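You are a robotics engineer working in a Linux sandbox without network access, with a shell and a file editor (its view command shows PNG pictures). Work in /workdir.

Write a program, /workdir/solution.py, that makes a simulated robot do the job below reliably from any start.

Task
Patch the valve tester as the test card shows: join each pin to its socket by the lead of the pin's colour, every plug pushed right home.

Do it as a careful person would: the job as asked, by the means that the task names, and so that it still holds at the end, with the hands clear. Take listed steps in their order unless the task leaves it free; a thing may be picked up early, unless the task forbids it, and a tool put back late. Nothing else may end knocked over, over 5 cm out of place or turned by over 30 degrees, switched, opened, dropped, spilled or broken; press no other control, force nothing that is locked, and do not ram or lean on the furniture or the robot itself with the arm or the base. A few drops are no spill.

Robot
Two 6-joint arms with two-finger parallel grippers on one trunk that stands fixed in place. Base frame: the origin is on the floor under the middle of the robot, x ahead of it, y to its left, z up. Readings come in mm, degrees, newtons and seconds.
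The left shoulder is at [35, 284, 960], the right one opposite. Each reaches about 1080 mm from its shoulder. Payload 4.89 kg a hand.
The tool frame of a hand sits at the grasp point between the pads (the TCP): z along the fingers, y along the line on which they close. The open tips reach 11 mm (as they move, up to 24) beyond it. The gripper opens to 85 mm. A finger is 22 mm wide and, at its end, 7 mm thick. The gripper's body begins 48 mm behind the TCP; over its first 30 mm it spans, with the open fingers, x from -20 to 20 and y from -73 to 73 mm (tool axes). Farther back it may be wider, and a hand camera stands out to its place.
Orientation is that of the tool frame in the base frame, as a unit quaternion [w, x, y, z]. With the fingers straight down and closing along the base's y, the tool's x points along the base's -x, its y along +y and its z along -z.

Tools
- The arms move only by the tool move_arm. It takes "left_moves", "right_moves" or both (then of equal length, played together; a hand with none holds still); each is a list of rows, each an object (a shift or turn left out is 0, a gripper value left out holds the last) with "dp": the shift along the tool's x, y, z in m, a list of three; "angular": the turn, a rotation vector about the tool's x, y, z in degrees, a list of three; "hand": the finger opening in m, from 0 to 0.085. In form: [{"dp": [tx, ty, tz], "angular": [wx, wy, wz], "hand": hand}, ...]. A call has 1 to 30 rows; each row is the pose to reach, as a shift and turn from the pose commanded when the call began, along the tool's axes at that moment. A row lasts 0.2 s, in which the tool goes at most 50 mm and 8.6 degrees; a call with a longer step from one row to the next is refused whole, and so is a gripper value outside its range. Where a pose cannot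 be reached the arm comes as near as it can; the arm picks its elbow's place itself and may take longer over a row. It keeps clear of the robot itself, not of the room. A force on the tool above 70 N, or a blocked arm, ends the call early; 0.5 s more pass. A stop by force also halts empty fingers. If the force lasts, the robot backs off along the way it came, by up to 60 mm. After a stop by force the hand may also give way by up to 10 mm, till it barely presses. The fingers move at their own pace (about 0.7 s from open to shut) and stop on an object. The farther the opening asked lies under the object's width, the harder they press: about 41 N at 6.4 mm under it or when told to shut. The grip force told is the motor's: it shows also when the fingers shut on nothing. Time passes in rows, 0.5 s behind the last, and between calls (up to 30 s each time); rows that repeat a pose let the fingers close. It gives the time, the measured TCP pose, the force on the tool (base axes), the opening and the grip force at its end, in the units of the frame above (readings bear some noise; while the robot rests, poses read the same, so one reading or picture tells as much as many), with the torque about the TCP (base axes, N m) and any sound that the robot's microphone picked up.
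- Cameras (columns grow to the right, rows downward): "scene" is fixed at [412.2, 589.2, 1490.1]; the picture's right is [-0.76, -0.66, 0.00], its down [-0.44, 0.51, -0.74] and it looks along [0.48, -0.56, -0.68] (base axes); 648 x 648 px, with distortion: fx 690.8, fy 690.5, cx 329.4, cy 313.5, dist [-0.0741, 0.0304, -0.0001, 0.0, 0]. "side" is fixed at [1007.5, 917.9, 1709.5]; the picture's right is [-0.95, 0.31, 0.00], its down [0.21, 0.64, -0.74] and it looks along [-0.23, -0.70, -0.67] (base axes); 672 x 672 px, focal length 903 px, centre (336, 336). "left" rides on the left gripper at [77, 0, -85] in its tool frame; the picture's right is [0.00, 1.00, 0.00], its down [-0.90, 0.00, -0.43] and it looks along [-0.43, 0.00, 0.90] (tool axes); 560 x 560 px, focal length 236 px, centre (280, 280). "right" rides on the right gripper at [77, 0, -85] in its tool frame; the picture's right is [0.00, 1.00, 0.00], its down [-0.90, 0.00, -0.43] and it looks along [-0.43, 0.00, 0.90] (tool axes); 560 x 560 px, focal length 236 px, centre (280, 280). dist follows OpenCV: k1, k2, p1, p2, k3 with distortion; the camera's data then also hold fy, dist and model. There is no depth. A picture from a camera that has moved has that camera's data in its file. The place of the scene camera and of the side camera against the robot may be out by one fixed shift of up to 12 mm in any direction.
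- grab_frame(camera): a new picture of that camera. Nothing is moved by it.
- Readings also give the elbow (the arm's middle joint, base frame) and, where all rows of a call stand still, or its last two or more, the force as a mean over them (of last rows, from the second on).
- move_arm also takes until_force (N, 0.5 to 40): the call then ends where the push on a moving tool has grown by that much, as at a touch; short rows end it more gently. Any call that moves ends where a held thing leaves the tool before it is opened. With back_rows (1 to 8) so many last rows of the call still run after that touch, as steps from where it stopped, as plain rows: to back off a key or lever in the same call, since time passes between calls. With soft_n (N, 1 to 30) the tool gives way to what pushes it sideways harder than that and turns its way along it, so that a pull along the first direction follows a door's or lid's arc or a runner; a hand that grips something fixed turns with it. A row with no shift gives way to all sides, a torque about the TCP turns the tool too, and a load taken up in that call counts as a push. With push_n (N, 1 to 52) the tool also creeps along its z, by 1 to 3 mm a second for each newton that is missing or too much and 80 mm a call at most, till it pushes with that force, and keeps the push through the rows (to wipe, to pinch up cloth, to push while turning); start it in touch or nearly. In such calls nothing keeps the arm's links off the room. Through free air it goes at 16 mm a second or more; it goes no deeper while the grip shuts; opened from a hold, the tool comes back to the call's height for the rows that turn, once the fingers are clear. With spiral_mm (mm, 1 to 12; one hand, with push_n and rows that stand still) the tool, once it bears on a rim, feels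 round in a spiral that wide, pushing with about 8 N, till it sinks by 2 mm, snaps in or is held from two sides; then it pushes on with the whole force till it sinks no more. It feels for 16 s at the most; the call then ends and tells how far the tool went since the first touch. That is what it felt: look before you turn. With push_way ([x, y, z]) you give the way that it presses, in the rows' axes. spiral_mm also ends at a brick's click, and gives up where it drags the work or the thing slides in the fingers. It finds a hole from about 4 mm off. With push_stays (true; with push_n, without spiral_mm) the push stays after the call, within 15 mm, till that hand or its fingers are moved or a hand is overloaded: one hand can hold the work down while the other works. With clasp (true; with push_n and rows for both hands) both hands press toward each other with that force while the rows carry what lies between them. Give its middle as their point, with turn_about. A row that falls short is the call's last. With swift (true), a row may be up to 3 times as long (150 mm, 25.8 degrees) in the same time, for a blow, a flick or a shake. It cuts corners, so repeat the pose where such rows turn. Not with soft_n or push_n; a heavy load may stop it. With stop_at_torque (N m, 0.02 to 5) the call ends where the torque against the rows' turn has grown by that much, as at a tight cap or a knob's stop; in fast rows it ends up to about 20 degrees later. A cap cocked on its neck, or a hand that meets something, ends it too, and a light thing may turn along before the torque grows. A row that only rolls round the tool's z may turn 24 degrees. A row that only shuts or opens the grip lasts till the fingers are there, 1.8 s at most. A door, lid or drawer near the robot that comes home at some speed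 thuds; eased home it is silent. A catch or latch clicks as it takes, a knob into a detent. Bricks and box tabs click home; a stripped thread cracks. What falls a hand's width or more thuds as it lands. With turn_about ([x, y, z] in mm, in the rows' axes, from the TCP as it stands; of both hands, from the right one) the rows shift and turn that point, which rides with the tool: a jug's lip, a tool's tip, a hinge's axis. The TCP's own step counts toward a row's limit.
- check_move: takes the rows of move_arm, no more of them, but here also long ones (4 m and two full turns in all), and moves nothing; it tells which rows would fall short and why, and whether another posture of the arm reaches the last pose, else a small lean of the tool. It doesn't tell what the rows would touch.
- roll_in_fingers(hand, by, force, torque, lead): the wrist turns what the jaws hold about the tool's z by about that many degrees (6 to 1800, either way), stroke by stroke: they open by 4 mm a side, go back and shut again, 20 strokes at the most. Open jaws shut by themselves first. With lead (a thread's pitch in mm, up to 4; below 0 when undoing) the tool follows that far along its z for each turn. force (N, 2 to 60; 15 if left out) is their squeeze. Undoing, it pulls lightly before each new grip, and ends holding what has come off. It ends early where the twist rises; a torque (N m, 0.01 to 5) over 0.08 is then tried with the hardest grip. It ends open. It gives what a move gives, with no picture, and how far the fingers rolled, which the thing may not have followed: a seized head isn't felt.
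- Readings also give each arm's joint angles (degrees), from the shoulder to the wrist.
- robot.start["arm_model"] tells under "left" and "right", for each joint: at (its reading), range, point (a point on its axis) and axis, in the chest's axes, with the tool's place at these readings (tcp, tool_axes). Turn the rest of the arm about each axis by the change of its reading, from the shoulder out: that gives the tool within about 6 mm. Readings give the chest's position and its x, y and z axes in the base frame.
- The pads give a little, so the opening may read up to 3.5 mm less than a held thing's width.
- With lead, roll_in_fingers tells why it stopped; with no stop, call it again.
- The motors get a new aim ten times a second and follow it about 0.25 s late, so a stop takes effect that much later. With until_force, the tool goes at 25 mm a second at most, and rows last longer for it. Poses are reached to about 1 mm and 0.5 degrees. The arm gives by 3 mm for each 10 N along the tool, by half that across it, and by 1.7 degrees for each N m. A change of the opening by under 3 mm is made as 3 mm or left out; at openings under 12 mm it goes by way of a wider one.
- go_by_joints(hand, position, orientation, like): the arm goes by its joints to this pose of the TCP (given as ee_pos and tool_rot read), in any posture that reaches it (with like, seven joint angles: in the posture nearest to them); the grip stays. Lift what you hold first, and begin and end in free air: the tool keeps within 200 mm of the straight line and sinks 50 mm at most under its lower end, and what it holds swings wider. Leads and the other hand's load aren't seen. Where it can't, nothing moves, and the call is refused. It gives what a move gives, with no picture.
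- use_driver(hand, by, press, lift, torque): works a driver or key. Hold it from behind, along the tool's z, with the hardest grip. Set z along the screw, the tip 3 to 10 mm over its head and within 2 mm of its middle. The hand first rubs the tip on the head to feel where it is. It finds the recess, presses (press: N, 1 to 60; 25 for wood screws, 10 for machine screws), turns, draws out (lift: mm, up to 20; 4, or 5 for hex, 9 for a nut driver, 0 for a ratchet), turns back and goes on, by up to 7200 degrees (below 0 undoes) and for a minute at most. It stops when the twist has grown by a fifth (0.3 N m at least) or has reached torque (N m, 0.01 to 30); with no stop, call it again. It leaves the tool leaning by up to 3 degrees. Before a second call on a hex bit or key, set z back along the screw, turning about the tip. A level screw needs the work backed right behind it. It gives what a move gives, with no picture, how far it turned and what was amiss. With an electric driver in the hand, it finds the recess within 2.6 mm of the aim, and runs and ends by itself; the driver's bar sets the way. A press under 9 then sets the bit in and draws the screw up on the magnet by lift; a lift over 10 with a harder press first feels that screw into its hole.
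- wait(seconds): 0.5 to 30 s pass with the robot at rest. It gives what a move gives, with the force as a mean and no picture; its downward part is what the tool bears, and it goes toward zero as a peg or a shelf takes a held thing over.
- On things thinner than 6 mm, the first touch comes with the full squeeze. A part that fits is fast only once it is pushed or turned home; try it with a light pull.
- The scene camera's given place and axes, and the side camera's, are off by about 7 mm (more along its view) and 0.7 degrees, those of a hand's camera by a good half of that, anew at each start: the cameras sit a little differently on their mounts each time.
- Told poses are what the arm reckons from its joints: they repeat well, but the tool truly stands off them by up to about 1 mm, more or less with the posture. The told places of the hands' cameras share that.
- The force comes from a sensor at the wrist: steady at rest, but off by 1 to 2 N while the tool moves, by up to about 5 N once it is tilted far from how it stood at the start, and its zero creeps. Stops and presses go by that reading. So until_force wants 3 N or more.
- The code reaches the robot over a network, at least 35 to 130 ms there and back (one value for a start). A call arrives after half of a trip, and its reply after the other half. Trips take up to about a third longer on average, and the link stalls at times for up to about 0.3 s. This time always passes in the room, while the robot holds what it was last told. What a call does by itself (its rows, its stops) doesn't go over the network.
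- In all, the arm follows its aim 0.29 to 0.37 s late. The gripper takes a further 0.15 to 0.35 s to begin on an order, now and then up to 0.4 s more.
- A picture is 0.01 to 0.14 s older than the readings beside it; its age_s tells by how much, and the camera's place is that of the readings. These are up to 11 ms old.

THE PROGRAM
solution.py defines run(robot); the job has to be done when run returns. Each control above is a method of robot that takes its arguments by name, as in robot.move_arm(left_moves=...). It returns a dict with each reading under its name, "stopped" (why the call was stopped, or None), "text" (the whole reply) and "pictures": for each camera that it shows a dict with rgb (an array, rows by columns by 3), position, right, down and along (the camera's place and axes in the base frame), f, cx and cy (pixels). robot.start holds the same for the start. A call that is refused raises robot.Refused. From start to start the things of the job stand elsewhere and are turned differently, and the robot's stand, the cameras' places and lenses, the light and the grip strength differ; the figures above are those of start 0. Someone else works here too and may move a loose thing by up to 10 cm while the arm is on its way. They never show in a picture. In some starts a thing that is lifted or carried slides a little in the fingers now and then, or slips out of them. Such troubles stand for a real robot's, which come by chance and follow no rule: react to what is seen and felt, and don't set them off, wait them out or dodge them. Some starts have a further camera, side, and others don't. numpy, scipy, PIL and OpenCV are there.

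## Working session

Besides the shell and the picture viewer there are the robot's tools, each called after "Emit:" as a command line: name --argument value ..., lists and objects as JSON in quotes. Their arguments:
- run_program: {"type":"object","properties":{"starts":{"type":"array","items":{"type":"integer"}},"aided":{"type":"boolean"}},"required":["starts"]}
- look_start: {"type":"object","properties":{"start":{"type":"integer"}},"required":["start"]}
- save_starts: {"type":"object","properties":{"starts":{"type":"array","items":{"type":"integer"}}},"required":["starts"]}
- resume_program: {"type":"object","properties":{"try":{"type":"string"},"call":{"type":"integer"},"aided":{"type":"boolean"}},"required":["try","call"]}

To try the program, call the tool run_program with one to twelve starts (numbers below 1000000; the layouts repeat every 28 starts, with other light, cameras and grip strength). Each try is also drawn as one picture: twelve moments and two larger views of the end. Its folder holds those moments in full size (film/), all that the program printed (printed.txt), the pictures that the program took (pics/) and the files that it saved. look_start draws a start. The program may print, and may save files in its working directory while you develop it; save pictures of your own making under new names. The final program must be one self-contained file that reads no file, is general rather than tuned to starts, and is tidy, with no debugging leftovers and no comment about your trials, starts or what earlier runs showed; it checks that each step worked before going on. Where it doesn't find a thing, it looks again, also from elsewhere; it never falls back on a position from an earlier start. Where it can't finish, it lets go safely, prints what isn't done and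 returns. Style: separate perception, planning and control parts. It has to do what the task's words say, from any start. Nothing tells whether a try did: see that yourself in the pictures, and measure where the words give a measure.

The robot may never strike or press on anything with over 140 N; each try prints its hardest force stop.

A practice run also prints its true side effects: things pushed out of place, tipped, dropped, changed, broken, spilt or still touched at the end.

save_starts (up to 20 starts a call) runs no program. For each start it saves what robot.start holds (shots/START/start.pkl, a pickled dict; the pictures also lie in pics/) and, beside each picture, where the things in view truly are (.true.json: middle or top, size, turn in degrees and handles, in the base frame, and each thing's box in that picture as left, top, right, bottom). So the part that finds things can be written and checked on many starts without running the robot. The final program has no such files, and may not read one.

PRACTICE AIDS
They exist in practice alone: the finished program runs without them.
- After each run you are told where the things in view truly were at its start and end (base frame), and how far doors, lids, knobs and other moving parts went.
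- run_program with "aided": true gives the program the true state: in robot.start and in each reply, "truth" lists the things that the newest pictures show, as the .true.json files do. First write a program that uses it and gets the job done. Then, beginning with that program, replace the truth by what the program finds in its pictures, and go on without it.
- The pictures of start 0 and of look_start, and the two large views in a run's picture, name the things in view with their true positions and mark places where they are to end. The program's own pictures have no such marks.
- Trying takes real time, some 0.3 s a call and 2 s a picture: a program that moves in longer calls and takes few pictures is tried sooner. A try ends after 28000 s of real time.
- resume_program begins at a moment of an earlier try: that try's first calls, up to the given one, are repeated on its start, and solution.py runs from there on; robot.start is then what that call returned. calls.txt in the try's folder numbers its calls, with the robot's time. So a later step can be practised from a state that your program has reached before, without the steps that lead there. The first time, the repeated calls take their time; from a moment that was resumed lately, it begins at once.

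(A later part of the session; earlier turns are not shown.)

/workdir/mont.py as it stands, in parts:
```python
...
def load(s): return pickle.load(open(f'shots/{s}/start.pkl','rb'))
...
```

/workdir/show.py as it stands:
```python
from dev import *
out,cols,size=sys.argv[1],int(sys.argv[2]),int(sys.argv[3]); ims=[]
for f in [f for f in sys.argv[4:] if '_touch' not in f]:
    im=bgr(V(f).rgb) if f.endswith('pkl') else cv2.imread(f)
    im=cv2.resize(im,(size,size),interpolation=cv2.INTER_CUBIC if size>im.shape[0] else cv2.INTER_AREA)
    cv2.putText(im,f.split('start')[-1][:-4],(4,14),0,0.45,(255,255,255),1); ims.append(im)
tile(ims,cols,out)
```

View /workdir/v/a.png

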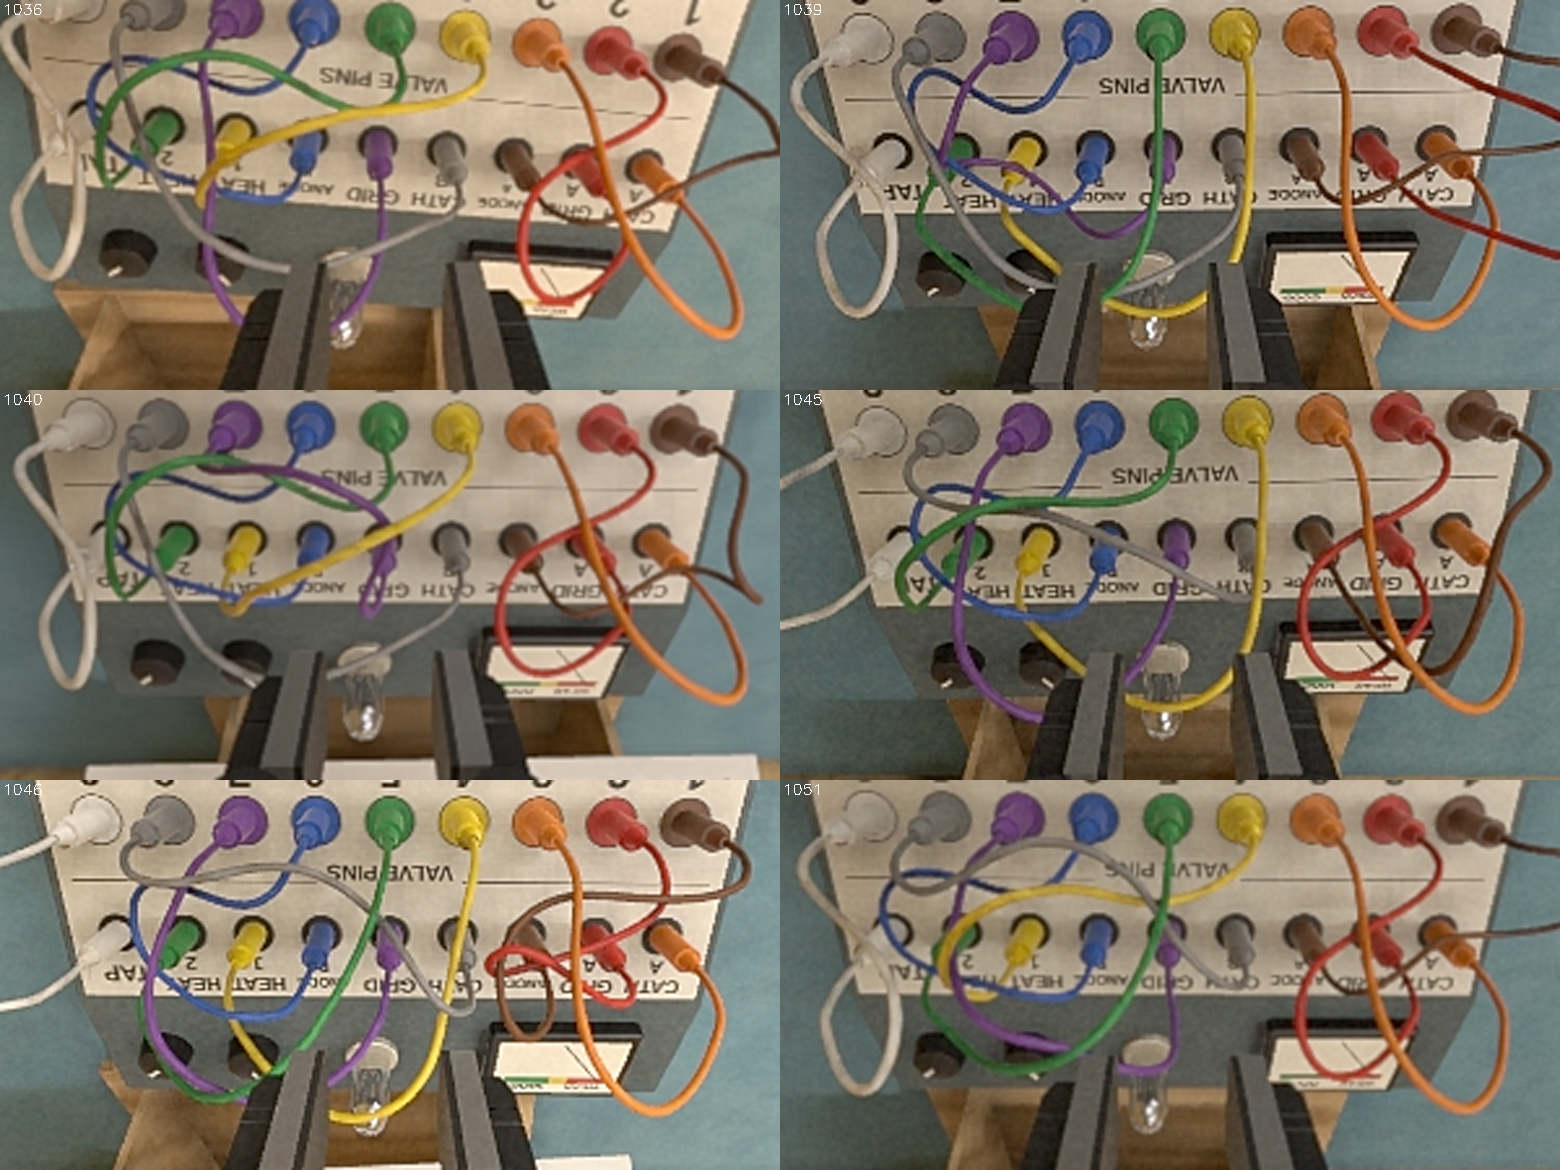

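View /workdir/v/b.png

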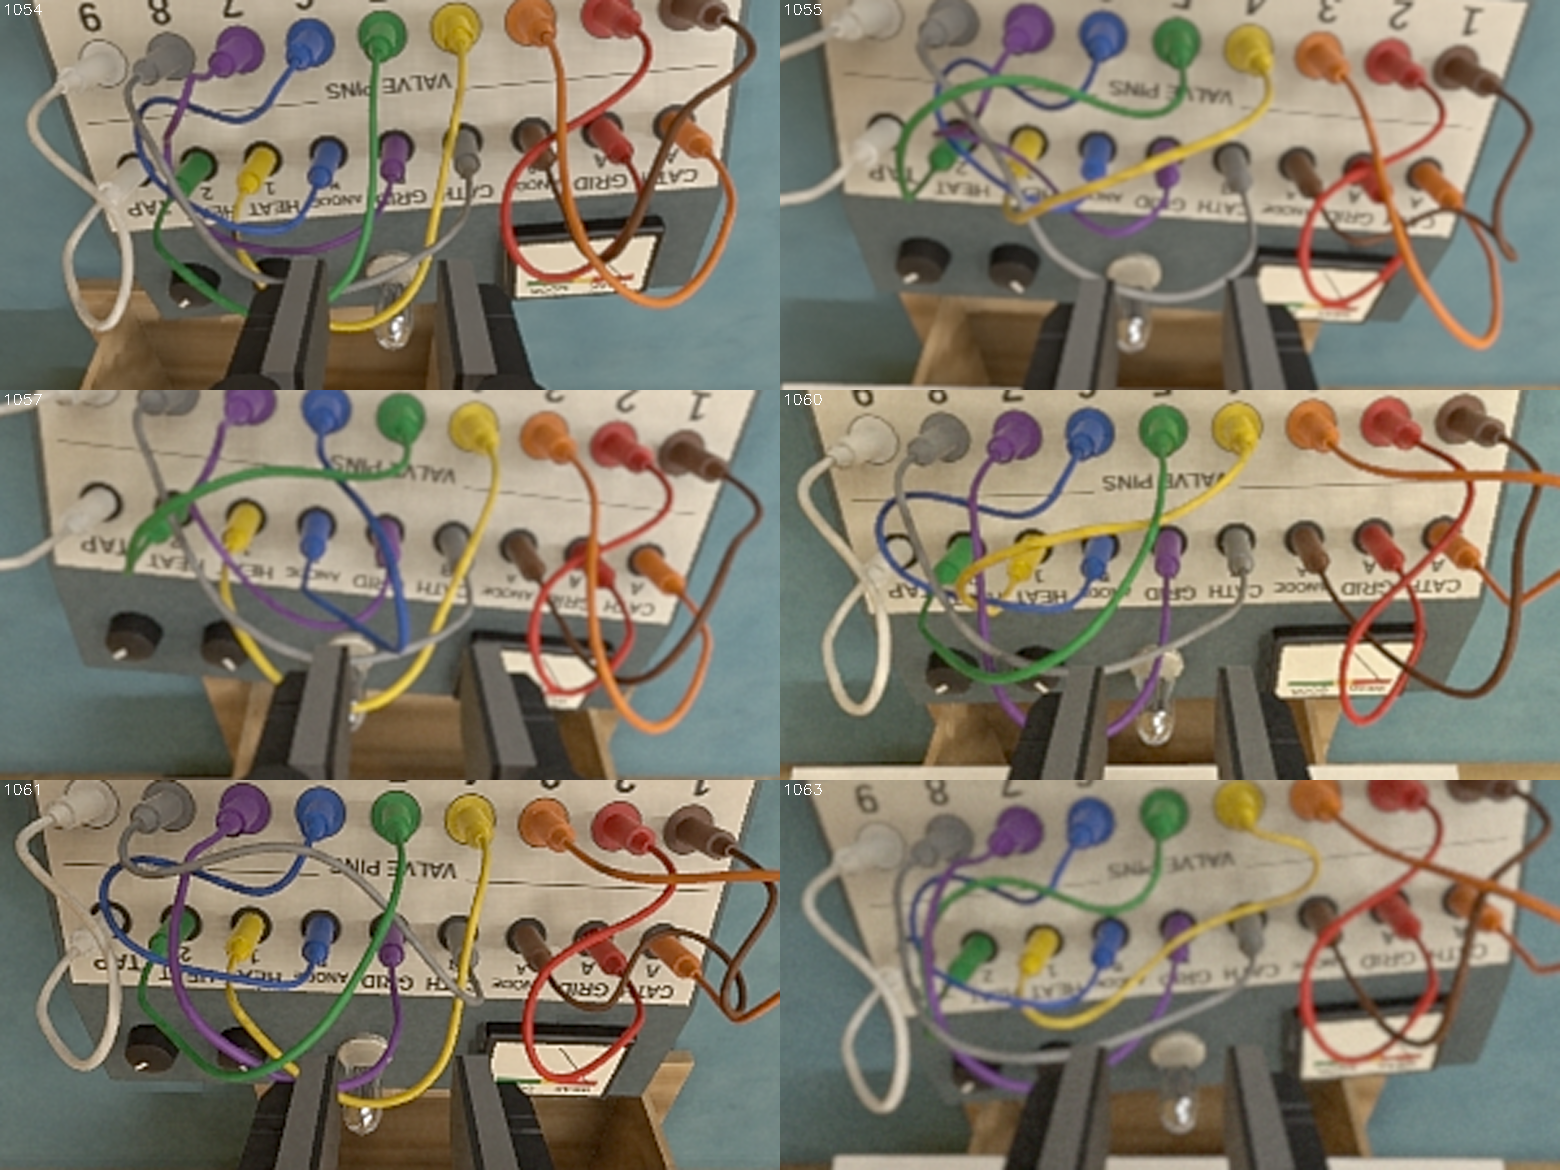

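View /workdir/runs/024_start1055/film.png

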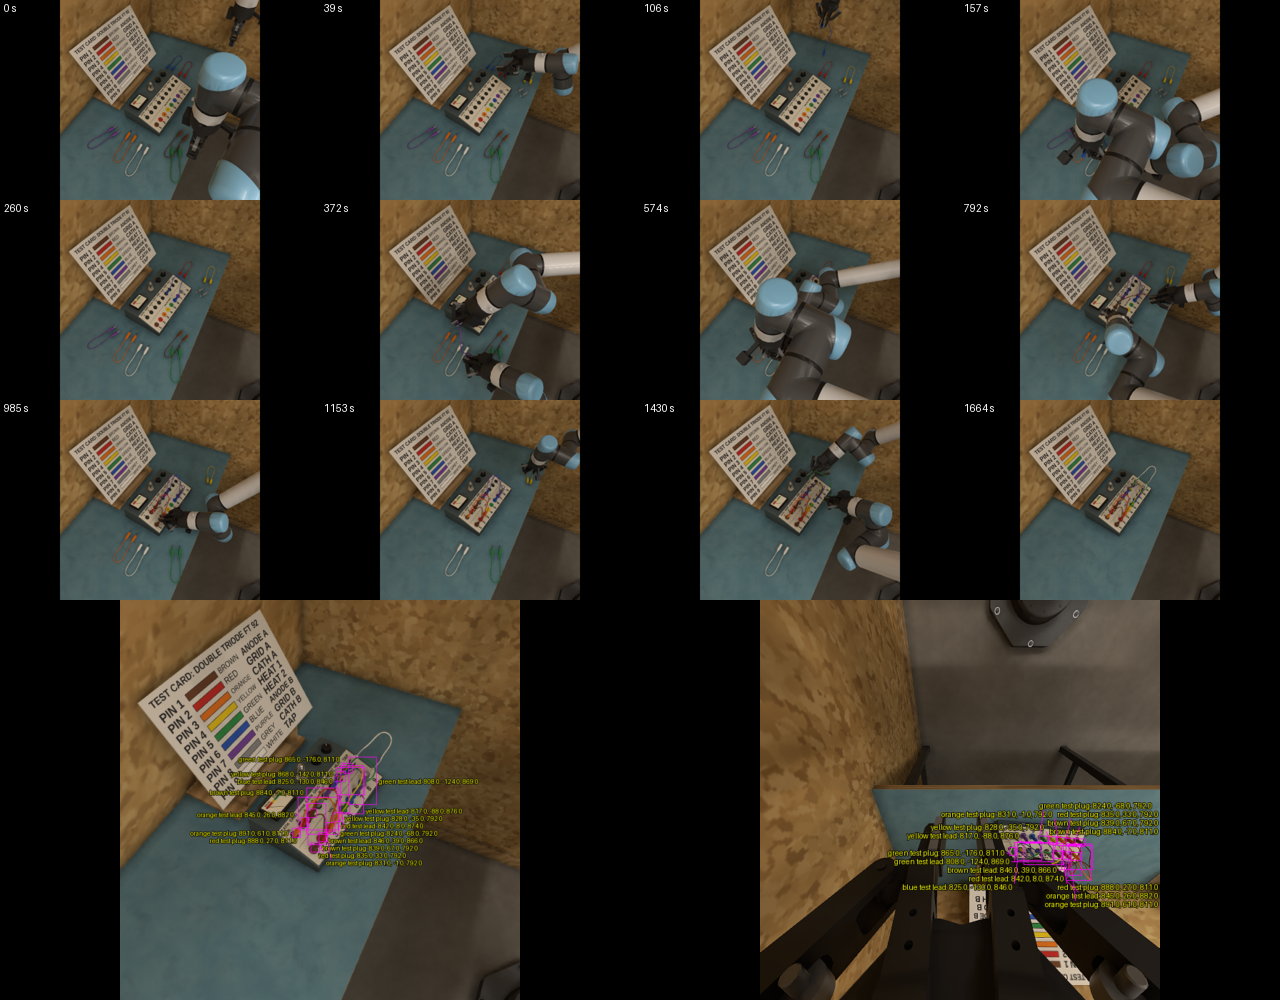

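```bash
cd /workdir && d=runs/024_start1055; python - <<'EOF'
import json,glob
d='runs/024_start1055'
fs=sorted(glob.glob(d+'/pics/*.json'),key=lambda f:int(f.split('/')[-1].split('_')[0]))
print(len(fs)); print(json.load(open(fs[40])))
print(' '.join('%s:%s'%(f.split('/')[-1][:-5],[int(x) for x in json.load(open(f)).get('position',[0,0,0])]) for f in fs[28:90]))
EOF
head -5 $d/calls.txt; awk '{print $4}' $d/calls.txt | sort | uniq -c
```

```text
172
{'position': [751.5, 98.8, 888.9], 'right': [-0.9068, 0.4204, 0.0321], 'down': [0.1927, 0.3453, 0.9185], 'along': [0.375, 0.8391, -0.3941], 'f': 235.9, 'cx': 280.0, 'cy': 280.0, 'age_s': 0.043}
095_right:[738, 131, 835] 097_right:[583, -218, 967] 101_left:[832, 12, 867] 104_left:[842, 12, 856] 123_right:[618, -96, 851] 127_right:[683, -103, 818] 130_right:[688, -100, 802] 141_left:[993, 164, 939] 153_left:[921, 122, 881] 156_left:[1001, 219, 933] 171_right:[609, 261, 958] 173_right:[671, 110, 959] 175_right:[751, 98, 888] 180_right:[763, 128, 851] 187_left:[611, 278, 958] 189_left:[712, 407, 960] 191_left:[632, 306, 871] 195_left:[674, 299, 843] 197_right:[587, -184, 969] 200_left:[835, 46, 867] 204_left:[846, 46, 856] 214_right:[613, -130, 854] 217_right:[678, -137, 820] 220_right:[684, -132, 804] 229_right:[723, -207, 931] 244_left:[632, 156, 959] 246_left:[625, 320, 959] 249_left:[611, 215, 959] 251_left:[661, 370, 959] 253_left:[700, 283, 967] 258_left:[633, 157, 959] 260_left:[625, 320, 958] 263_left:[611, 214, 958] 265_left:[661, 372, 958] 267_left:[684, 227, 942] 270_left:[703, 233, 898] 279_right:[607, 262, 959] 281_right:[672, 109, 959] 283_right:[769, 92, 888] 288_right:[770, 132, 856] 290_right:[593, -151, 968] 293_left:[843, 80, 857] 296_left:[854, 82, 844] 325_right:[610, -164, 852] 328_right:[675, -171, 819] 331_right:[680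, -166, 802] 341_left:[688, 12, 931] 356_right:[609, 261, 956] 358_right:[672, 109, 958] 360_right:[732, 99, 899] 363_right:[744, 132, 864] 369_left:[611, 276, 960] 371_left:[710, 407, 959] 374_left:[641, 305, 891] 377_left:[677, 296, 858] 379_right:[595, -117, 969] 382_left:[844, 113, 867] 385_left:[853, 113, 855] 395_right:[637, 72, 853] 398_right:[701, 64, 819] 401_right:[708, 69, 803] 410_right:[848, -286, 930]
1 2.3 s move_arm
2 5.1 s move_arm
3 5.2 s grab_frame
4 7.5 s move_arm
5 7.7 s grab_frame
    168 grab_frame
    528 move_arm
     25 wait
```

```bash
cd /workdir && d=runs/024_start1055/pics; python show.py v/a.png 4 400 $d/{141_left,153_left,156_left,229_right,244_left,246_left,249_left,251_left,253_left,258_left,260_left,267_left}.png; ls $d | grep png | sed -n '95,150p' | tr '\n' ' '
```

```text
437_right.png 439_right.png 441_right.png 446_right.png 448_right.png 452_left.png 455_left.png 464_right.png 467_right.png 470_right.png 480_left.png 494_right.png 496_right.png 498_right.png 501_right.png 507_left.png 509_left.png 511_left.png 515_left.png 517_right.png 520_left.png 523_left.png 533_right.png 536_right.png 539_right.png 547_right.png 550_right.png 558_right.png 567_right.png 569_right.png 585_left.png 587_left.png 589_left.png 592_left.png 598_right.png 600_right.png 602_right.png 607_right.png 609_left.png 612_right.png 616_right.png 625_left.png 628_left.png 631_left.png 639_left.png 653_right.png 655_right.png 657_right.png 660_right.png 666_left.png 668_left.png 670_left.png 673_left.png 675_left.png 679_right.png 682_right.png 
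```

View /workdir/v/a.png

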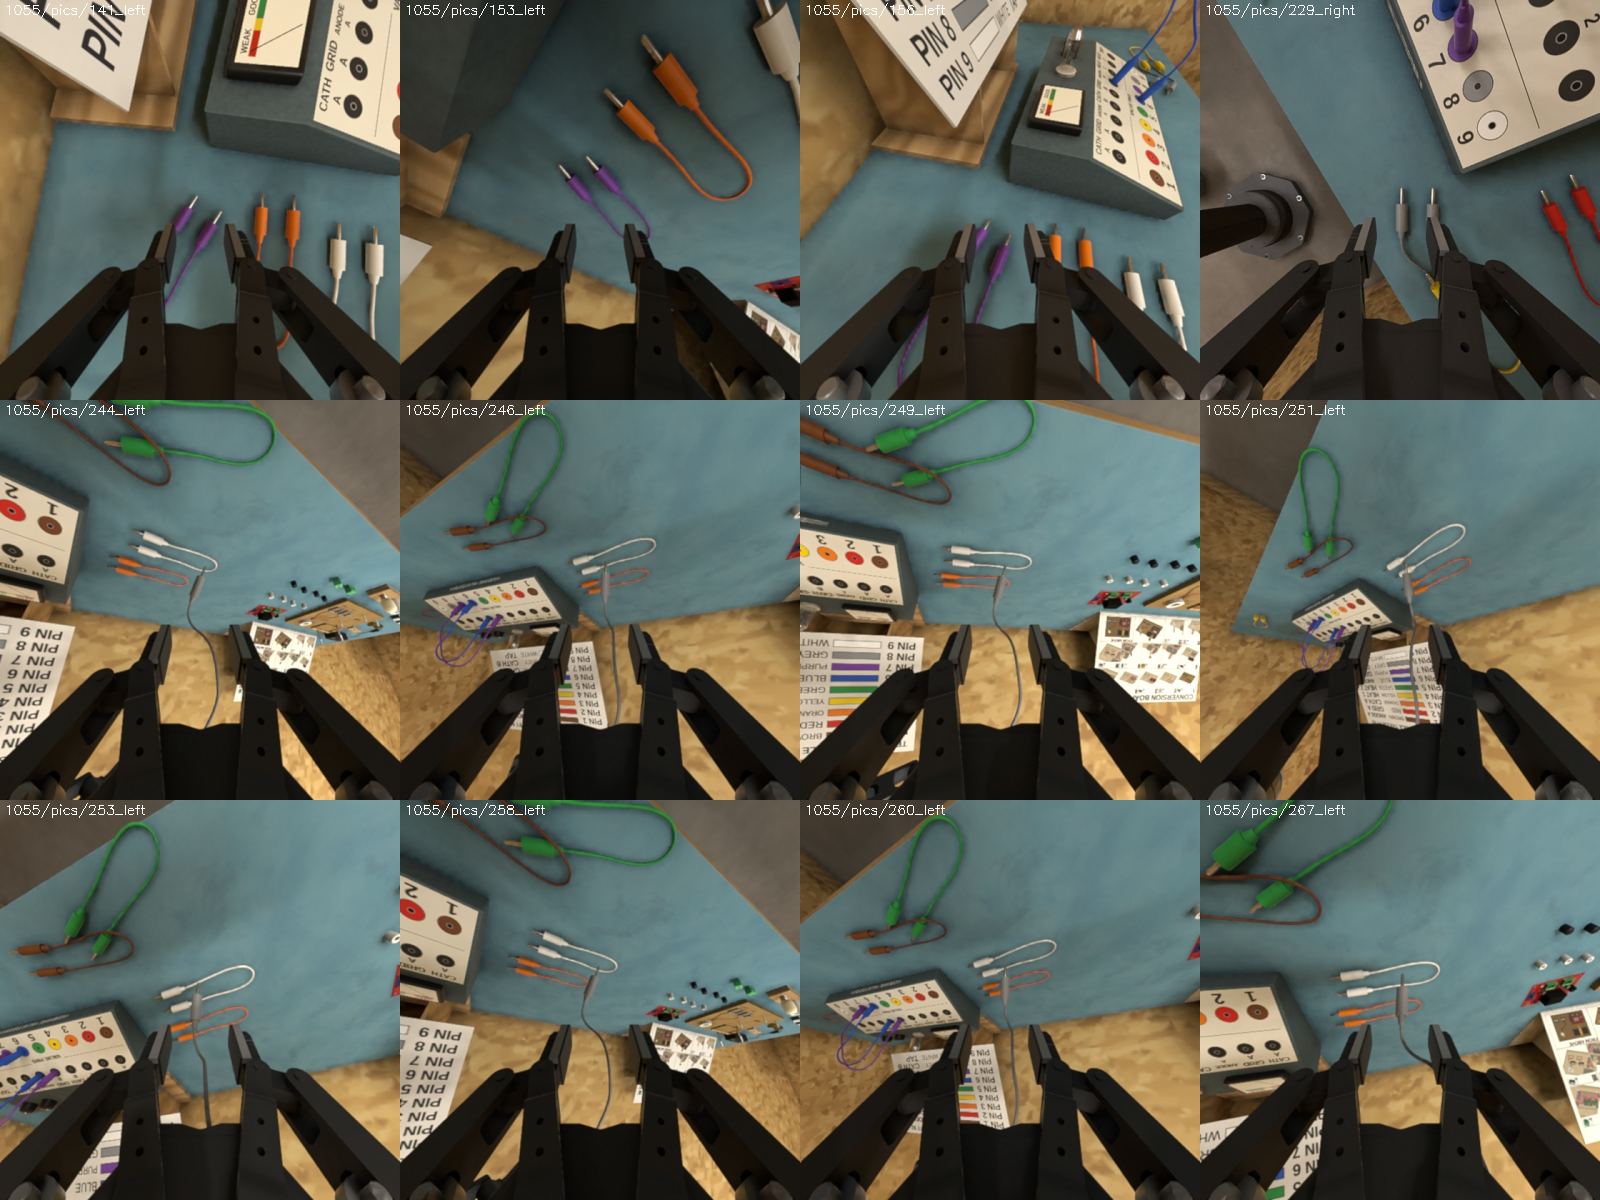

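```bash
cd /workdir && cat build.sh dev_hooks.py e4.py e10.py; cat src/70_control.py
```

```text
#!/bin/bash
cd /workdir; cat src/[0-9]*.py "$@" > solution.py; python -c "import ast;ast.parse(open('solution.py').read())"; python -m pyflakes solution.py 2>/dev/null; wc -l solution.py
# ---------------------------------------------------------------- development hooks
import pickle as _pk, time as _tm, sys as _sys, traceback as _tb, re as _re
np.set_printoptions(precision=1, suppress=True, linewidth=250)
_N=[0,0]; _T0=_tm.time(); TAG=['']; PEEK=[True]
def _fmt(x):
    if isinstance(x,Plug): return 'Plug(mid %s ax %s)'%(x.middle,np.array2string(x.axis,precision=2))
    if isinstance(x,(float,np.floating)): return '%.2f'%x
    if isinstance(x,dict): return '{'+', '.join('%s: %s'%(k,_fmt(v)) for k,v in x.items())+'}'
    if isinstance(x,(list,tuple)): return '['+', '.join(_fmt(v) for v in x)+']'
    return str(x)
def note(*a):
    with open('log.txt','a') as f: f.write(' '.join(_fmt(x) for x in a)+'\n')
def dump(name,x): _pk.dump(x,open(name+'.pkl','wb'))
def _caller(skip=()):
    f=_sys._getframe(2)
    while f.f_code.co_name.startswith(('<','_')) or f.f_code.co_name in skip: f=f.f_back
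    return f.f_code.co_name
_look=Arms.look
def _look2(self,hand):
    r=self.robot.grab_frame(camera=hand); v=View(hand,r['pictures'][hand],self.pose(hand),self.opening(hand),self.mounts[hand],self.palettes[hand]); _N[0]+=1; _N[1]+=1
    tr=[(t['centre'],t['yaw'],t['tilt']) for t in r.get('truth') or [] if t['name']==TAG[0][1:]+' test plug']
    d=dict(v.picture); d['rgb']=cv2.imencode('.png',v.picture['rgb'][:,:,::-1])[1]
    d.update(truth=tr,hand=hand,tool=tuple(v.tool),opening=v.opening,mount=self.mounts[hand],other=tuple(self.pose(OTHER[hand])),other_opening=self.opening(OTHER[hand]),time=self.reading['time'],palette=self.palettes[hand] and self.palettes[hand].__dict__,grips={h:tuple(g) for h,g in getattr(self,'_grips',{}).items()})
    name=f"s{_N[0]:03d}_{hand}_{_caller(('view_from','views_from','peek'))}{TAG[0]}"
    _pk.dump(d,open(name+'.pkl','wb')); note(f'   [{_N[1]}] snap',name); v.name=name
    return v
Arms.look=_look2
def peek(job,*cams):
    if not PEEK[0]: return
    job.arms._grips=job.grips
    for c in cams:
        if c in HANDS: job.arms.look(c)
        else:
            r=job.arms.robot.grab_frame(camera=c); _N[0]+=1; _N[1]+=1
            name=f"s{_N[0]:03d}_{c}_{_caller(('peek',))}{TAG[0]}.jpg"; cv2.imwrite(name,r['pictures'][c]['rgb'][:,:,::-1]); note(f'   [{_N[1]}] snap',name)
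            if r.get('truth'): note('   truth',[(t['centre'],t['yaw'],t['tilt']) for t in r['truth'] if t['name']==TAG[0][1:]+' test plug'])
_send=Arms.send
def _send2(self,paths,openings=None,**o):
    ok=_send(self,paths,openings,**o); _N[1]+=1; r=self.reading
    s=f"   [{_N[1]}] {_caller(('move','go','creep','enter','travel','view_from','views_from','grip','pinch','press','feel'))} t={r['time']} real={_tm.time()-_T0:.0f} n={len(next(iter(paths.values())))} {({k:v for k,v in o.items() if k!='push_way'}) or ''}"
    for h in paths: s+=f" {h[0].upper()} {self.pose(h).p} e={gap(self.pose(h),paths[h][-1])[0]:.1f}/{gap(self.pose(h),paths[h][-1])[1]:.1f} F={self.force(h)} o={self.opening(h)}"
    extra=[l[:150] for l in r['text'].split('\n') if ':' in l and not l.startswith(('left_','right_','time','chest','left joints','right joints','stopped'))]
    note(s,('STOP '+r['stopped'][:130]) if r['stopped'] else '',extra or '')
    for h in paths:
        if ok and not o.get('push_n') and gap(self.pose(h),paths[h][-1])[0]>8:
            a=self.pose(h); b=paths[h][-1]; _N[1]+=1
            note('SHORT',r['text'][:0],r[h+'_joint angles'],self.robot.check_move(**{h+'_moves':[{'dp':(a.R.T@(b.p-a.p)/1000).tolist(),'angular':rotation_vector(a.R.T@b.R).tolist()}]})['text'][:400])
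    return ok
Arms.send=_send2
_wait=Arms.wait
def _wait2(self,s):
    _wait(self,s); _N[1]+=1
Arms.wait=_wait2
_patch=Job.patch
def _patch2(self,c):
    TAG[0]='_'+c; self.arms._grips=self.grips; note('=====',c); return _patch(self,c)
Job.patch=_patch2
_run=run
def run(robot):
    try: _run(robot)
    except Exception as e:
        note(_tb.format_exc()); print('failed',TAG,repr(e)[:200])
def note(*a): print(*a)
def run(robot):
    job=Job(robot); A=job.arms; h='right'; T=job.plan.tester=Tester([764.9,-136.3,782.4],0.8)
    def tr(tag):
        out=set()
        for cam in ('scene','left'):
            r=robot.grab_frame(camera=cam)
            out|={(t['name'][:6],tuple(t['centre'])) for t in r.get('truth') or [] if t['name'].endswith('plug') and 800<t['centre'][2]<820 and t['name'][:3] in('gre',)}
        print(tag,sorted(out),A.force(h),A.pose(h).p,A.opening(h))
    print(robot.start['stopped'])
    job.grips[h]=BEST_GRIP; tr('a')
    for i in range(4):
        job.plugging.push_home(h,T,24,np.array([0,1.8,-1.3])); tr('seat')
    A.grip(h,23); tr('open')
# ========================================================================= control

class Arms:
    """Moves both arms to poses in the base frame, and takes the hands' pictures."""

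    ROWS_A_CALL, ROW_MM, ROW_DEGREES = 30, 45.0, 8.0

    def __init__(self, robot):
        self.robot, self.reading = robot, robot.start
        self.mounts = {hand: np.zeros(6) for hand in HANDS}
        self.palettes = {hand: None for hand in HANDS}
        self.pops = 0

    def pose(self, hand):
        w, x, y, z = self.reading[hand + "_tool_rot"]
        return Pose(np.array(self.reading[hand + "_ee_pos"], float),
                    Rotation.from_quat([x, y, z, w]).as_matrix())

    def poses(self):
        return {hand: self.pose(hand) for hand in HANDS}

    def opening(self, hand):
        return float(self.reading[hand + "_opening"])

    def holds(self, hand):
        """Whether fingers that were shut on a plug's barrel still have it."""
        return self.opening(hand) > 8

    def force(self, hand):
        return np.array(self.reading[hand + "_ft_force"], float)

    def is_blocked(self):
        return "blocked" in (self.reading["stopped"] or "")

    def heard(self, sound):
        return any(line.startswith("heard") and sound in line
                   for line in self.reading["text"].splitlines())

    def look(self, hand):
        picture = self.robot.grab_frame(camera=hand)["pictures"][hand]
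        return View(hand, picture, self.pose(hand), self.opening(hand),
                    self.mounts[hand], self.palettes[hand])

    def wait(self, seconds):
        self.reading = self.robot.wait(seconds=seconds)

    def send(self, paths, openings=None, **options):
        """One call, with a pose for each row. True if nothing stopped it."""
        rows = {}
        for hand, path in paths.items():
            start = self.pose(hand)
            grip = {"hand": openings[hand] / 1000} if hand in (openings or {}) else {}
            rows[hand + "_moves"] = [
                {"dp": np.round(start.R.T @ (pose.p - start.p) / 1000, 6).tolist(),
                 "angular": np.round(rotation_vector(start.R.T @ pose.R), 3).tolist(), **grip}
                for pose in path]
        try:
            self.reading = self.robot.move_arm(**rows, **options)
        except self.robot.Refused as refusal:
            raise Setback("a move was refused (%s)" % refusal)
        self.pops += self.heard("pop")
        if self.heard("thud"):
            print("Something was heard to fall.")
        return not self.reading["stopped"]

    def legs(self, stages, pace):
        """The way through the stages, cut into legs of poses that ease in and out."""
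        now = {hand: self.pose(hand) for hand in HANDS if any(hand in stage for stage in stages)}
        for stage in stages:
            goals = {**now, **stage}
            probes = [blend(now[hand], goals[hand], np.linspace(0, 1, 9)) for hand in now]
            distance, angle = 8 * np.max([gap(a, b) for way in probes for a, b in zip(way, way[1:])], 0)
            rows = max(distance / pace, angle / self.ROW_DEGREES, 0.1)
            parts = int(np.ceil(max(rows / 26, angle / 140)))
            ramp = min(3, int(rows / parts / 2 + 0.75))
            steps = np.arange(1, int(np.ceil(rows / parts)) + ramp + 1)
            speeds = np.minimum(np.minimum(steps, steps[::-1]), ramp + 1)
            for part in range(parts):
                shares = (part + np.cumsum(speeds) / speeds.sum()) / parts
                yield {hand: blend(now[hand], goals[hand], shares) for hand in now}
            now = goals

    def move(self, *stages, pace=ROW_MM, openings=None, **options):
        """Go through stages, each a pose for one or both hands. True if the hands got there."""
        legs = list(self.legs(stages, pace))
        while legs:
            paths = legs.pop(0)
            while legs and all(len(path) + len(legs[0][hand]) <= self.ROWS_A_CALL
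                               and max(gap(path[0], pose)[1] for pose in legs[0][hand]) < 150
                               for hand, path in paths.items()):
                paths = {hand: paths[hand] + leg for hand, leg in legs.pop(0).items()}
            if not self.send(paths, openings, **options):
                return False
            misses = [gap(self.pose(hand), path[-1]) for hand, path in paths.items()]
            if np.any(np.max(misses, axis=0) > (10, 3)):
                return False
        return True

    def grip(self, hand, opening):
        """Drive the fingers to an opening and tell the one that they reach."""
        self.send({hand: [self.pose(hand)]}, {hand: opening})
        return self.opening(hand)

    def pinch(self, hand):
        """Shut the fingers. True if they close on a plug's barrel and on nothing else."""
        return 10.3 < self.grip(hand, SHUT) < 13.7

    def feel(self, hand, shift, force):
        """Go slowly by a shift, until the push on the hand has grown by this force."""
        pose, rows = self.pose(hand), min(self.ROWS_A_CALL, int(np.linalg.norm(shift) / 1.6) + 1)
        self.send({hand: [shifted(pose, shift * (row + 1) / rows) for row in range(rows)]},
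                  until_force=force)

    def press(self, hand, way, force):
        """Push along a way in the tool's axes until the hand sinks no more."""
        self.send({hand: [self.pose(hand)] * 3}, push_n=force, push_way=way.tolist(), spiral_mm=1)
```

```bash
cd /workdir && cat src/75_hands.py; sed -n 286,304p src/80_job.py; cat src/00_head.py
```

```text
class Hands:
    """Moves the hands along planned ways, and keeps track of the plugs that they hold."""

    RESISTANCE = 7.0

    def __init__(self, arms, plan):
        self.arms, self.plan = arms, plan
        self.grips, self.badly_held, self.trail = {}, set(), []

    def go(self, *stages, **options):
        if not self.arms.move(*stages, **options):
            raise Setback("a move ended early (%s)" % (self.arms.reading["stopped"] or "it fell short"))
        self.check_grips()

    def check_grips(self):
        if not all(self.arms.holds(hand) for hand in self.grips):
            raise Setback("a plug left the fingers")

    def travel(self, goals, openings=None, hanging=None, pace=Arms.ROW_MM):
        """Bring hands to their goals through free air."""
        widths = {hand: max(self.arms.opening(hand), (openings or {}).get(hand, 0)) for hand in HANDS}
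        stages = self.plan.route(self.arms.poses(), goals, widths, hanging)
        self.go(*stages, openings=openings, pace=pace)

    def swing(self, goals):
        """Bring both hands, with one lead between them, to their goals."""
        self.go(*self.plan.swing(self.arms.poses(), self.grips, goals), pace=30)

    def creep(self, *stages):
        """Go where leads may be in the way, and stop at any resistance."""
        self.go(*stages, until_force=self.RESISTANCE)

    def enter(self, stages):
        """Creep through stages, and keep the way back."""
        for stage in stages:
            self.trail.append({hand: self.arms.pose(hand) for hand in stage})
            self.creep(stage)

    def leave(self):
        """Go back the way that was entered."""
        while self.trail:
            self.arms.move(self.trail.pop(), until_force=2 * self.RESISTANCE)

    def settle(self, hand, pose):
        """Take out what a move has left between a hand and its pose."""
        for _ in range(2):
            distance, angle = gap(self.arms.pose(hand), pose)
            if distance > 0.8 or angle > 0.6:
                self.go({hand: pose}, pace=15)

    def rest(self, hand):
        if gap(self.arms.pose(hand), resting(hand))[0] > 10:
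            self.travel({hand: resting(hand)})

    def view_from(self, hand, pose, **options):
        self.travel({hand: pose}, **options)
        return self.arms.look(hand)

    def views_from(self, hand, poses):
        """Views from those of the poses that the hand can take, with the other hand at rest."""
        self.rest(OTHER[hand])
        return [self.view_from(hand, pose) for pose in poses if self.plan.is_free(hand, pose)]

    def note_grip(self, hand, plug):
        """Remember how a plug sits in the fingers, which have centred it."""
        held = plug.in_tool(self.arms.pose(hand))
        self.grips[hand] = Plug(held.tip * (1, 0, 1), unit(held.axis * (1, 0, 1)))
        self.badly_held.discard(hand)
        note("grip", hand, self.grips[hand])

    def held(self, hand):
        """Where the plug in this hand is."""
        return self.grips[hand].in_base(self.arms.pose(hand))


        """Lower the held pin until it is this deep in the panel or meets this force; tell its depth."""
        self.arms.feel(hand, -tester.normal * (depth - self.depth(hand, tester)), force)
        if self.arms.is_blocked() or not self.arms.holds(hand):
            raise Setback("the arm is blocked, or the plug has left the fingers")
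        return self.depth(hand, tester)

    def feel_panel(self, hand, mark, azimuth):
        """Stand the held pin on the panel beside its socket, to see just where both of them are."""
        hover = self.arms.look(hand)
        tester, _ = follow_tester(hover, self.plan.tester, mark, 4.0)
        note("hover", tester.origin - self.plan.tester.origin, _)
        pose = plugging(tester, self.grips[hand], mark, azimuth, 10)
        self.hands.creep({hand: shifted(pose, pose.R[:, 1] * 5.5)})
        if self.sink(hand, tester, 12, 6) < -5:
            self.sink(hand, tester, 12, 12)
        touch = self.arms.look(hand)
        tester, _ = follow_tester(touch, tester, mark, 3.0)
        note("before", self.depth(hand, tester), self.grips[hand].tip, self.grips[hand].slant)
        self.grips[hand] = held_plug([hover, touch], self.grips[hand], tester)
"""Patch the valve tester as its test card shows.

Each lead is lifted from the bench by one plug. The other hand takes the plug that
hangs down, so that both ends stay under control, and the two plugs are pushed home
one after the other. The parts are: geometry, perception, planning, control, the job.
"""
from collections import namedtuple
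from itertools import product

import cv2
import numpy as np
from scipy.optimize import least_squares, linear_sum_assignment
from scipy.spatial.transform import Rotation

# The colours of the pins from left to right, and of the card's rows from the top.
PIN_ROW = ["brown", "red", "orange", "yellow", "green", "blue", "purple", "grey", "white"]

# Sizes of the parts, in mm and degrees. Lengths on a plug count from the tip of its pin.
PITCH, ROW_GAP, SLOPE = 34.0, 55.0, 20.0
PIN_ROW_HEIGHT = 42.5
TESTER_FRONT, TESTER_BACK, TESTER_HALF_WIDTH, DECK_HEIGHT = -34.0, 168.0, 167.0, 33.0
DISC_RADII = (11.0, 9.5)
PIN_END, BARREL_MIDDLE, PINCH, BARREL_END, PLUG_END = 17.5, 32.5, 39.5, 47.5, 57.0
PIN_RADIUS, BARREL_RADIUS = 2.0, 6.0
CABLE_LENGTH = 228.0
CARD_WIDTH, CARD_HEIGHT, CARD_LEAN, CARD_STAND = 420.0, 300.0, 30.0, 102.0
CARD_ROWS = 246.0 - 27.8 * np.arange(9)
CARD_BAR, CARD_TEXT, LABEL_TEXT = (-113.0, -13.0), (77.0, 202.0), (11.0, 35.0)

# The hand, in tool axes.
FINGER_TIP, FINGER_HALF_WIDTH, FINGER_THICKNESS = 24.0, 11.0, 7.0

HANDS = ("left", "right")
OTHER = {"left": "right", "right": "left"}
SIDE = {"left": 1.0, "right": -1.0}


class Setback(Exception):
    """A step did not work out; the job decides how to go on."""


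class Caught(Exception):
    """A hand cannot be freed from the wiring, so the job ends there."""


# ======================================================================== geometry

EX, EY, UP = np.eye(3)
FINGERS_DOWN = np.diag([-1.0, 1.0, -1.0])

Pose = namedtuple("Pose", "p R")


def unit(v):
    v = np.asarray(v, float)
    return v / np.linalg.norm(v, axis=-1, keepdims=True)


def across(v, axis):
    """The part of v that is square to the unit vector axis."""
    return v - axis * np.dot(v, axis)


def turn(axis, degrees):
    """The matrix of a turn about a unit axis."""
    return cv2.Rodrigues(np.asarray(axis, float) * np.radians(degrees))[0]


def turn_between(a, b):
    """The matrix of the shortest turn that takes unit vector a to b."""
    axis = np.cross(a, b)
    size = np.linalg.norm(axis)
    return np.eye(3) if size < 1e-9 else turn(axis / size, angle_between(a, b))


def angle_between(a, b):
    return float(np.degrees(np.arctan2(np.linalg.norm(np.cross(a, b)), np.dot(a, b))))


def rotation_vector(matrix):
    """A turn as its axis times its angle in degrees."""
    return np.degrees(cv2.Rodrigues(np.ascontiguousarray(matrix))[0].ravel())


def heading(degrees):
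    return np.array([np.cos(np.radians(degrees)), np.sin(np.radians(degrees)), 0.0])


def frame(z, x):
    z = unit(z)
    x = unit(across(np.asarray(x, float), z))
    return np.column_stack([x, np.cross(z, x), z])


def shifted(pose, shift):
    return Pose(pose.p + shift, pose.R)


def leaning(lean, side, roll=0.0):
    """Tool axes whose wrist leans from upright toward the level direction side."""
    tip = turn(unit(np.cross(UP, side)), lean)
    return tip @ turn(UP, roll) @ FINGERS_DOWN


def tilt_and_roll(axes):
    """Split tool axes into a roll about the vertical and a tilt after it."""
    tilt = turn_between(-UP, axes[:, 2])
    x = tilt.T @ axes[:, 0]
    return rotation_vector(tilt), float(np.degrees(np.arctan2(-x[1], -x[0])))


def blend(a, b, shares):
    """Poses on the way from a to b. The roll never passes the wrist's stop."""
    (tilt_a, roll_a), (tilt_b, roll_b) = tilt_and_roll(a.R), tilt_and_roll(b.R)
    poses = []
    for s in shares:
        tilt = cv2.Rodrigues(np.radians(tilt_a + s * (tilt_b - tilt_a)))[0]
        roll = turn(UP, roll_a + s * (roll_b - roll_a))
        poses.append(Pose(a.p + s * (b.p - a.p), tilt @ roll @ FINGERS_DOWN))
    return poses


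def gap(a, b):
    """How far two poses lie apart, in mm and in degrees."""
    return (float(np.linalg.norm(a.p - b.p)),
            float(np.linalg.norm(rotation_vector(a.R.T @ b.R))))


def segment_distance(points, start, end):
    """How far points lie from a segment, and at what share of its length."""
    span = end - start
    share = (points - start) @ span / (span @ span + 1e-9)
    nearest = start + np.clip(share, 0, 1)[..., None] * span
    return np.linalg.norm(points - nearest, axis=-1), share


def box_distance(points, low, high):
    """How far points lie outside a box; below 0 within it."""
    over = np.maximum(np.subtract(low, points), np.subtract(points, high))
    return np.linalg.norm(np.maximum(over, 0), axis=-1) + np.minimum(over.max(axis=-1), 0)


def finger_tip(opening):
    """How far the fingers reach beyond the TCP; they swing back as they open."""
    return FINGER_TIP - 13.0 * (opening / 85.0) ** 2.3


class Plug(namedtuple("Plug", "tip axis")):
    """A plug's place: the tip of its pin and the way that the pin points."""

    def at(self, length):
        return self.tip - self.axis * length

    @property
    def middle(self):
        return self.at(BARREL_MIDDLE)

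    @property
    def slant(self):
        """Of a plug in tool axes: its angle to the fingers."""
        return float(np.degrees(np.arctan2(self.axis[0], self.axis[2])))

    def distance(self, points):
        """How far points lie from the plug's middle line."""
        return segment_distance(points, self.tip, self.at(PLUG_END))[0]

    def in_tool(self, pose):
        return Plug(pose.R.T @ (self.tip - pose.p), pose.R.T @ self.axis)

    def in_base(self, pose):
        return Plug(pose.p + pose.R @ self.tip, pose.R @ self.axis)


class Tester:
    """The tester's place: its middle pin and the heading of its depth."""

    def __init__(self, origin, yaw):
        self.origin, self.yaw = np.asarray(origin, float), float(yaw)
        self.bench = self.origin[2] - PIN_ROW_HEIGHT
        self.back = heading(yaw)
        self.row = np.cross(self.back, UP)
        slope = np.radians(SLOPE)
        self.uphill = self.back * np.cos(slope) + UP * np.sin(slope)
        self.normal = UP * np.cos(slope) - self.back * np.sin(slope)

    def socket(self, row, column):
        return self.origin + self.row * PITCH * (column - 4) + self.uphill * ROW_GAP * row

    def height(self, points):
        """How far points lie over the panel's plane."""
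        return (points - self.origin) @ self.normal

    def local(self, points):
        """Points as depth, place along the rows and height, from the middle pin."""
        return (points - self.origin) @ np.column_stack([self.back, self.row, UP])

    def distance(self, points):
        """How far points lie outside the tester's body, at least; below 0 within it."""
        depth, place, height = np.moveaxis(self.local(points), -1, 0)
        return np.max([TESTER_FRONT - depth, depth - TESTER_BACK, np.abs(place) - TESTER_HALF_WIDTH,
                       height - DECK_HEIGHT, self.height(points)], axis=0)

    def hides(self, point, eye):
        return bool(self.distance(np.linspace(point, eye, 60)).min() < 0)


class Card:
    """The test card's place: the middle of its lower edge and the heading of its lean."""

    def __init__(self, origin, yaw):
        self.origin, self.back = np.asarray(origin, float), heading(yaw)
        self.row = np.cross(self.back, UP)
        lean = np.radians(CARD_LEAN)
        self.rise = self.back * np.sin(lean) + UP * np.cos(lean)

    def distance(self, points):
        """How far points lie from the card and the stand under it."""
        offsets = points - self.origin
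        card = offsets @ np.column_stack([self.row, self.rise, np.cross(self.row, self.rise)])
        stand = offsets @ np.column_stack([self.row, self.back, UP])
        return np.minimum(
            box_distance(card, (-CARD_WIDTH / 2, 0, -8), (CARD_WIDTH / 2, CARD_HEIGHT, 0)),
            box_distance(stand, (-150, 25, -200), (150, 200, 0)))
```

```bash
cd /workdir && cat e4.py | head -20; echo ...; wc -l e4.py; ./build.sh dev_hooks.py; echo 'PEEK[0]=False' >> solution.py; tail -3 solution.py
```

```text
_run=run
def run(robot):
    try: _run(robot)
    except Exception as e:
        note(_tb.format_exc()); print('failed',TAG,repr(e)[:200])
...
5 e4.py
2392 solution.py
    TAG[0]='_'+c; self.arms._grips=self.grips; note('=====',c); return _patch(self,c)
Job.patch=_patch2
PEEK[0]=False
```

Emit:
run_program --starts '[1055]' --aided true

```text
start 1055: the program ran to its end; ended at 1553 s after 669 calls; force stops 0; side effects: none; picture: runs/025_start1055/film.png
truly, at the start (base frame, mm): brown test lead middle [733.0, 127.0, 745.0]; brown test plug middle [698.0, 48.0, 746.0], turned -16.0 degrees; brown test plug middle [730.0, 39.0, 746.0], turned -16.0 degrees; red test lead middle [868.0, -404.0, 743.0]; red test plug middle [850.0, -318.0, 746.0], turned 0.0 degrees; red test plug middle [884.0, -318.0, 746.0], turned 0.0 degrees; orange test lead middle [932.0, 242.0, 743.0]; orange test plug middle [915.0, 156.0, 746.0], turned 0.0 degrees; orange test plug middle [949.0, 156.0, 746.0], turned 0.0 degrees; yellow test lead middle [723.0, -423.0, 743.0]; yellow test plug middle [698.0, -339.0, 746.0], turned 6.0 degrees; yellow test plug middle [733.0, -336.0, 746.0], turned 5.0 degrees; green test lead middle [680.0, 210.0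, 743.0]; green test plug middle [697.0, 124.0, 746.0], turned 23.0 degrees; green test plug middle [729.0, 138.0, 746.0], turned 23.0 degrees; blue test lead middle [949.0, -427.0, 743.0]
truly, at the end (base frame, mm): brown test lead middle [845.0, 40.0, 864.0]; brown test plug middle [884.0, -7.0, 811.0], turned 165.0 degrees; brown test plug middle [839.0, 67.0, 792.0], turned 168.0 degrees; red test lead middle [841.0, 8.0, 874.0]; red test plug middle [835.0, 33.0, 792.0], turned 26.0 degrees; red test plug middle [888.0, 27.0, 811.0], turned -94.0 degrees; orange test lead middle [826.0, 41.0, 874.0]; orange test plug middle [831.0, -1.0, 792.0], turned -111.0 degrees; orange test plug middle [891.0, 61.0, 811.0], turned 113.0 degrees; yellow test lead middle [816.0, -97.0, 871.0]; yellow test plug middle [828.0, -35.0, 792.0], turned -62.0 degrees; yellow test plug middle [868.0, -142.0, 811.0], turned 141.0 degrees; green test lead middle [824.0, -111.0, 879.0]; green test plug middle [824.0, -68.0, 792.0], turned -135.0 degrees; green test plug middle [865.0, -176.0, 811.0], turned -107.0 degrees; blue test lead middle [825.0, -131.0, 852.0]
yellow lead: the fingers missed the plug
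All nine leads are patched.
```

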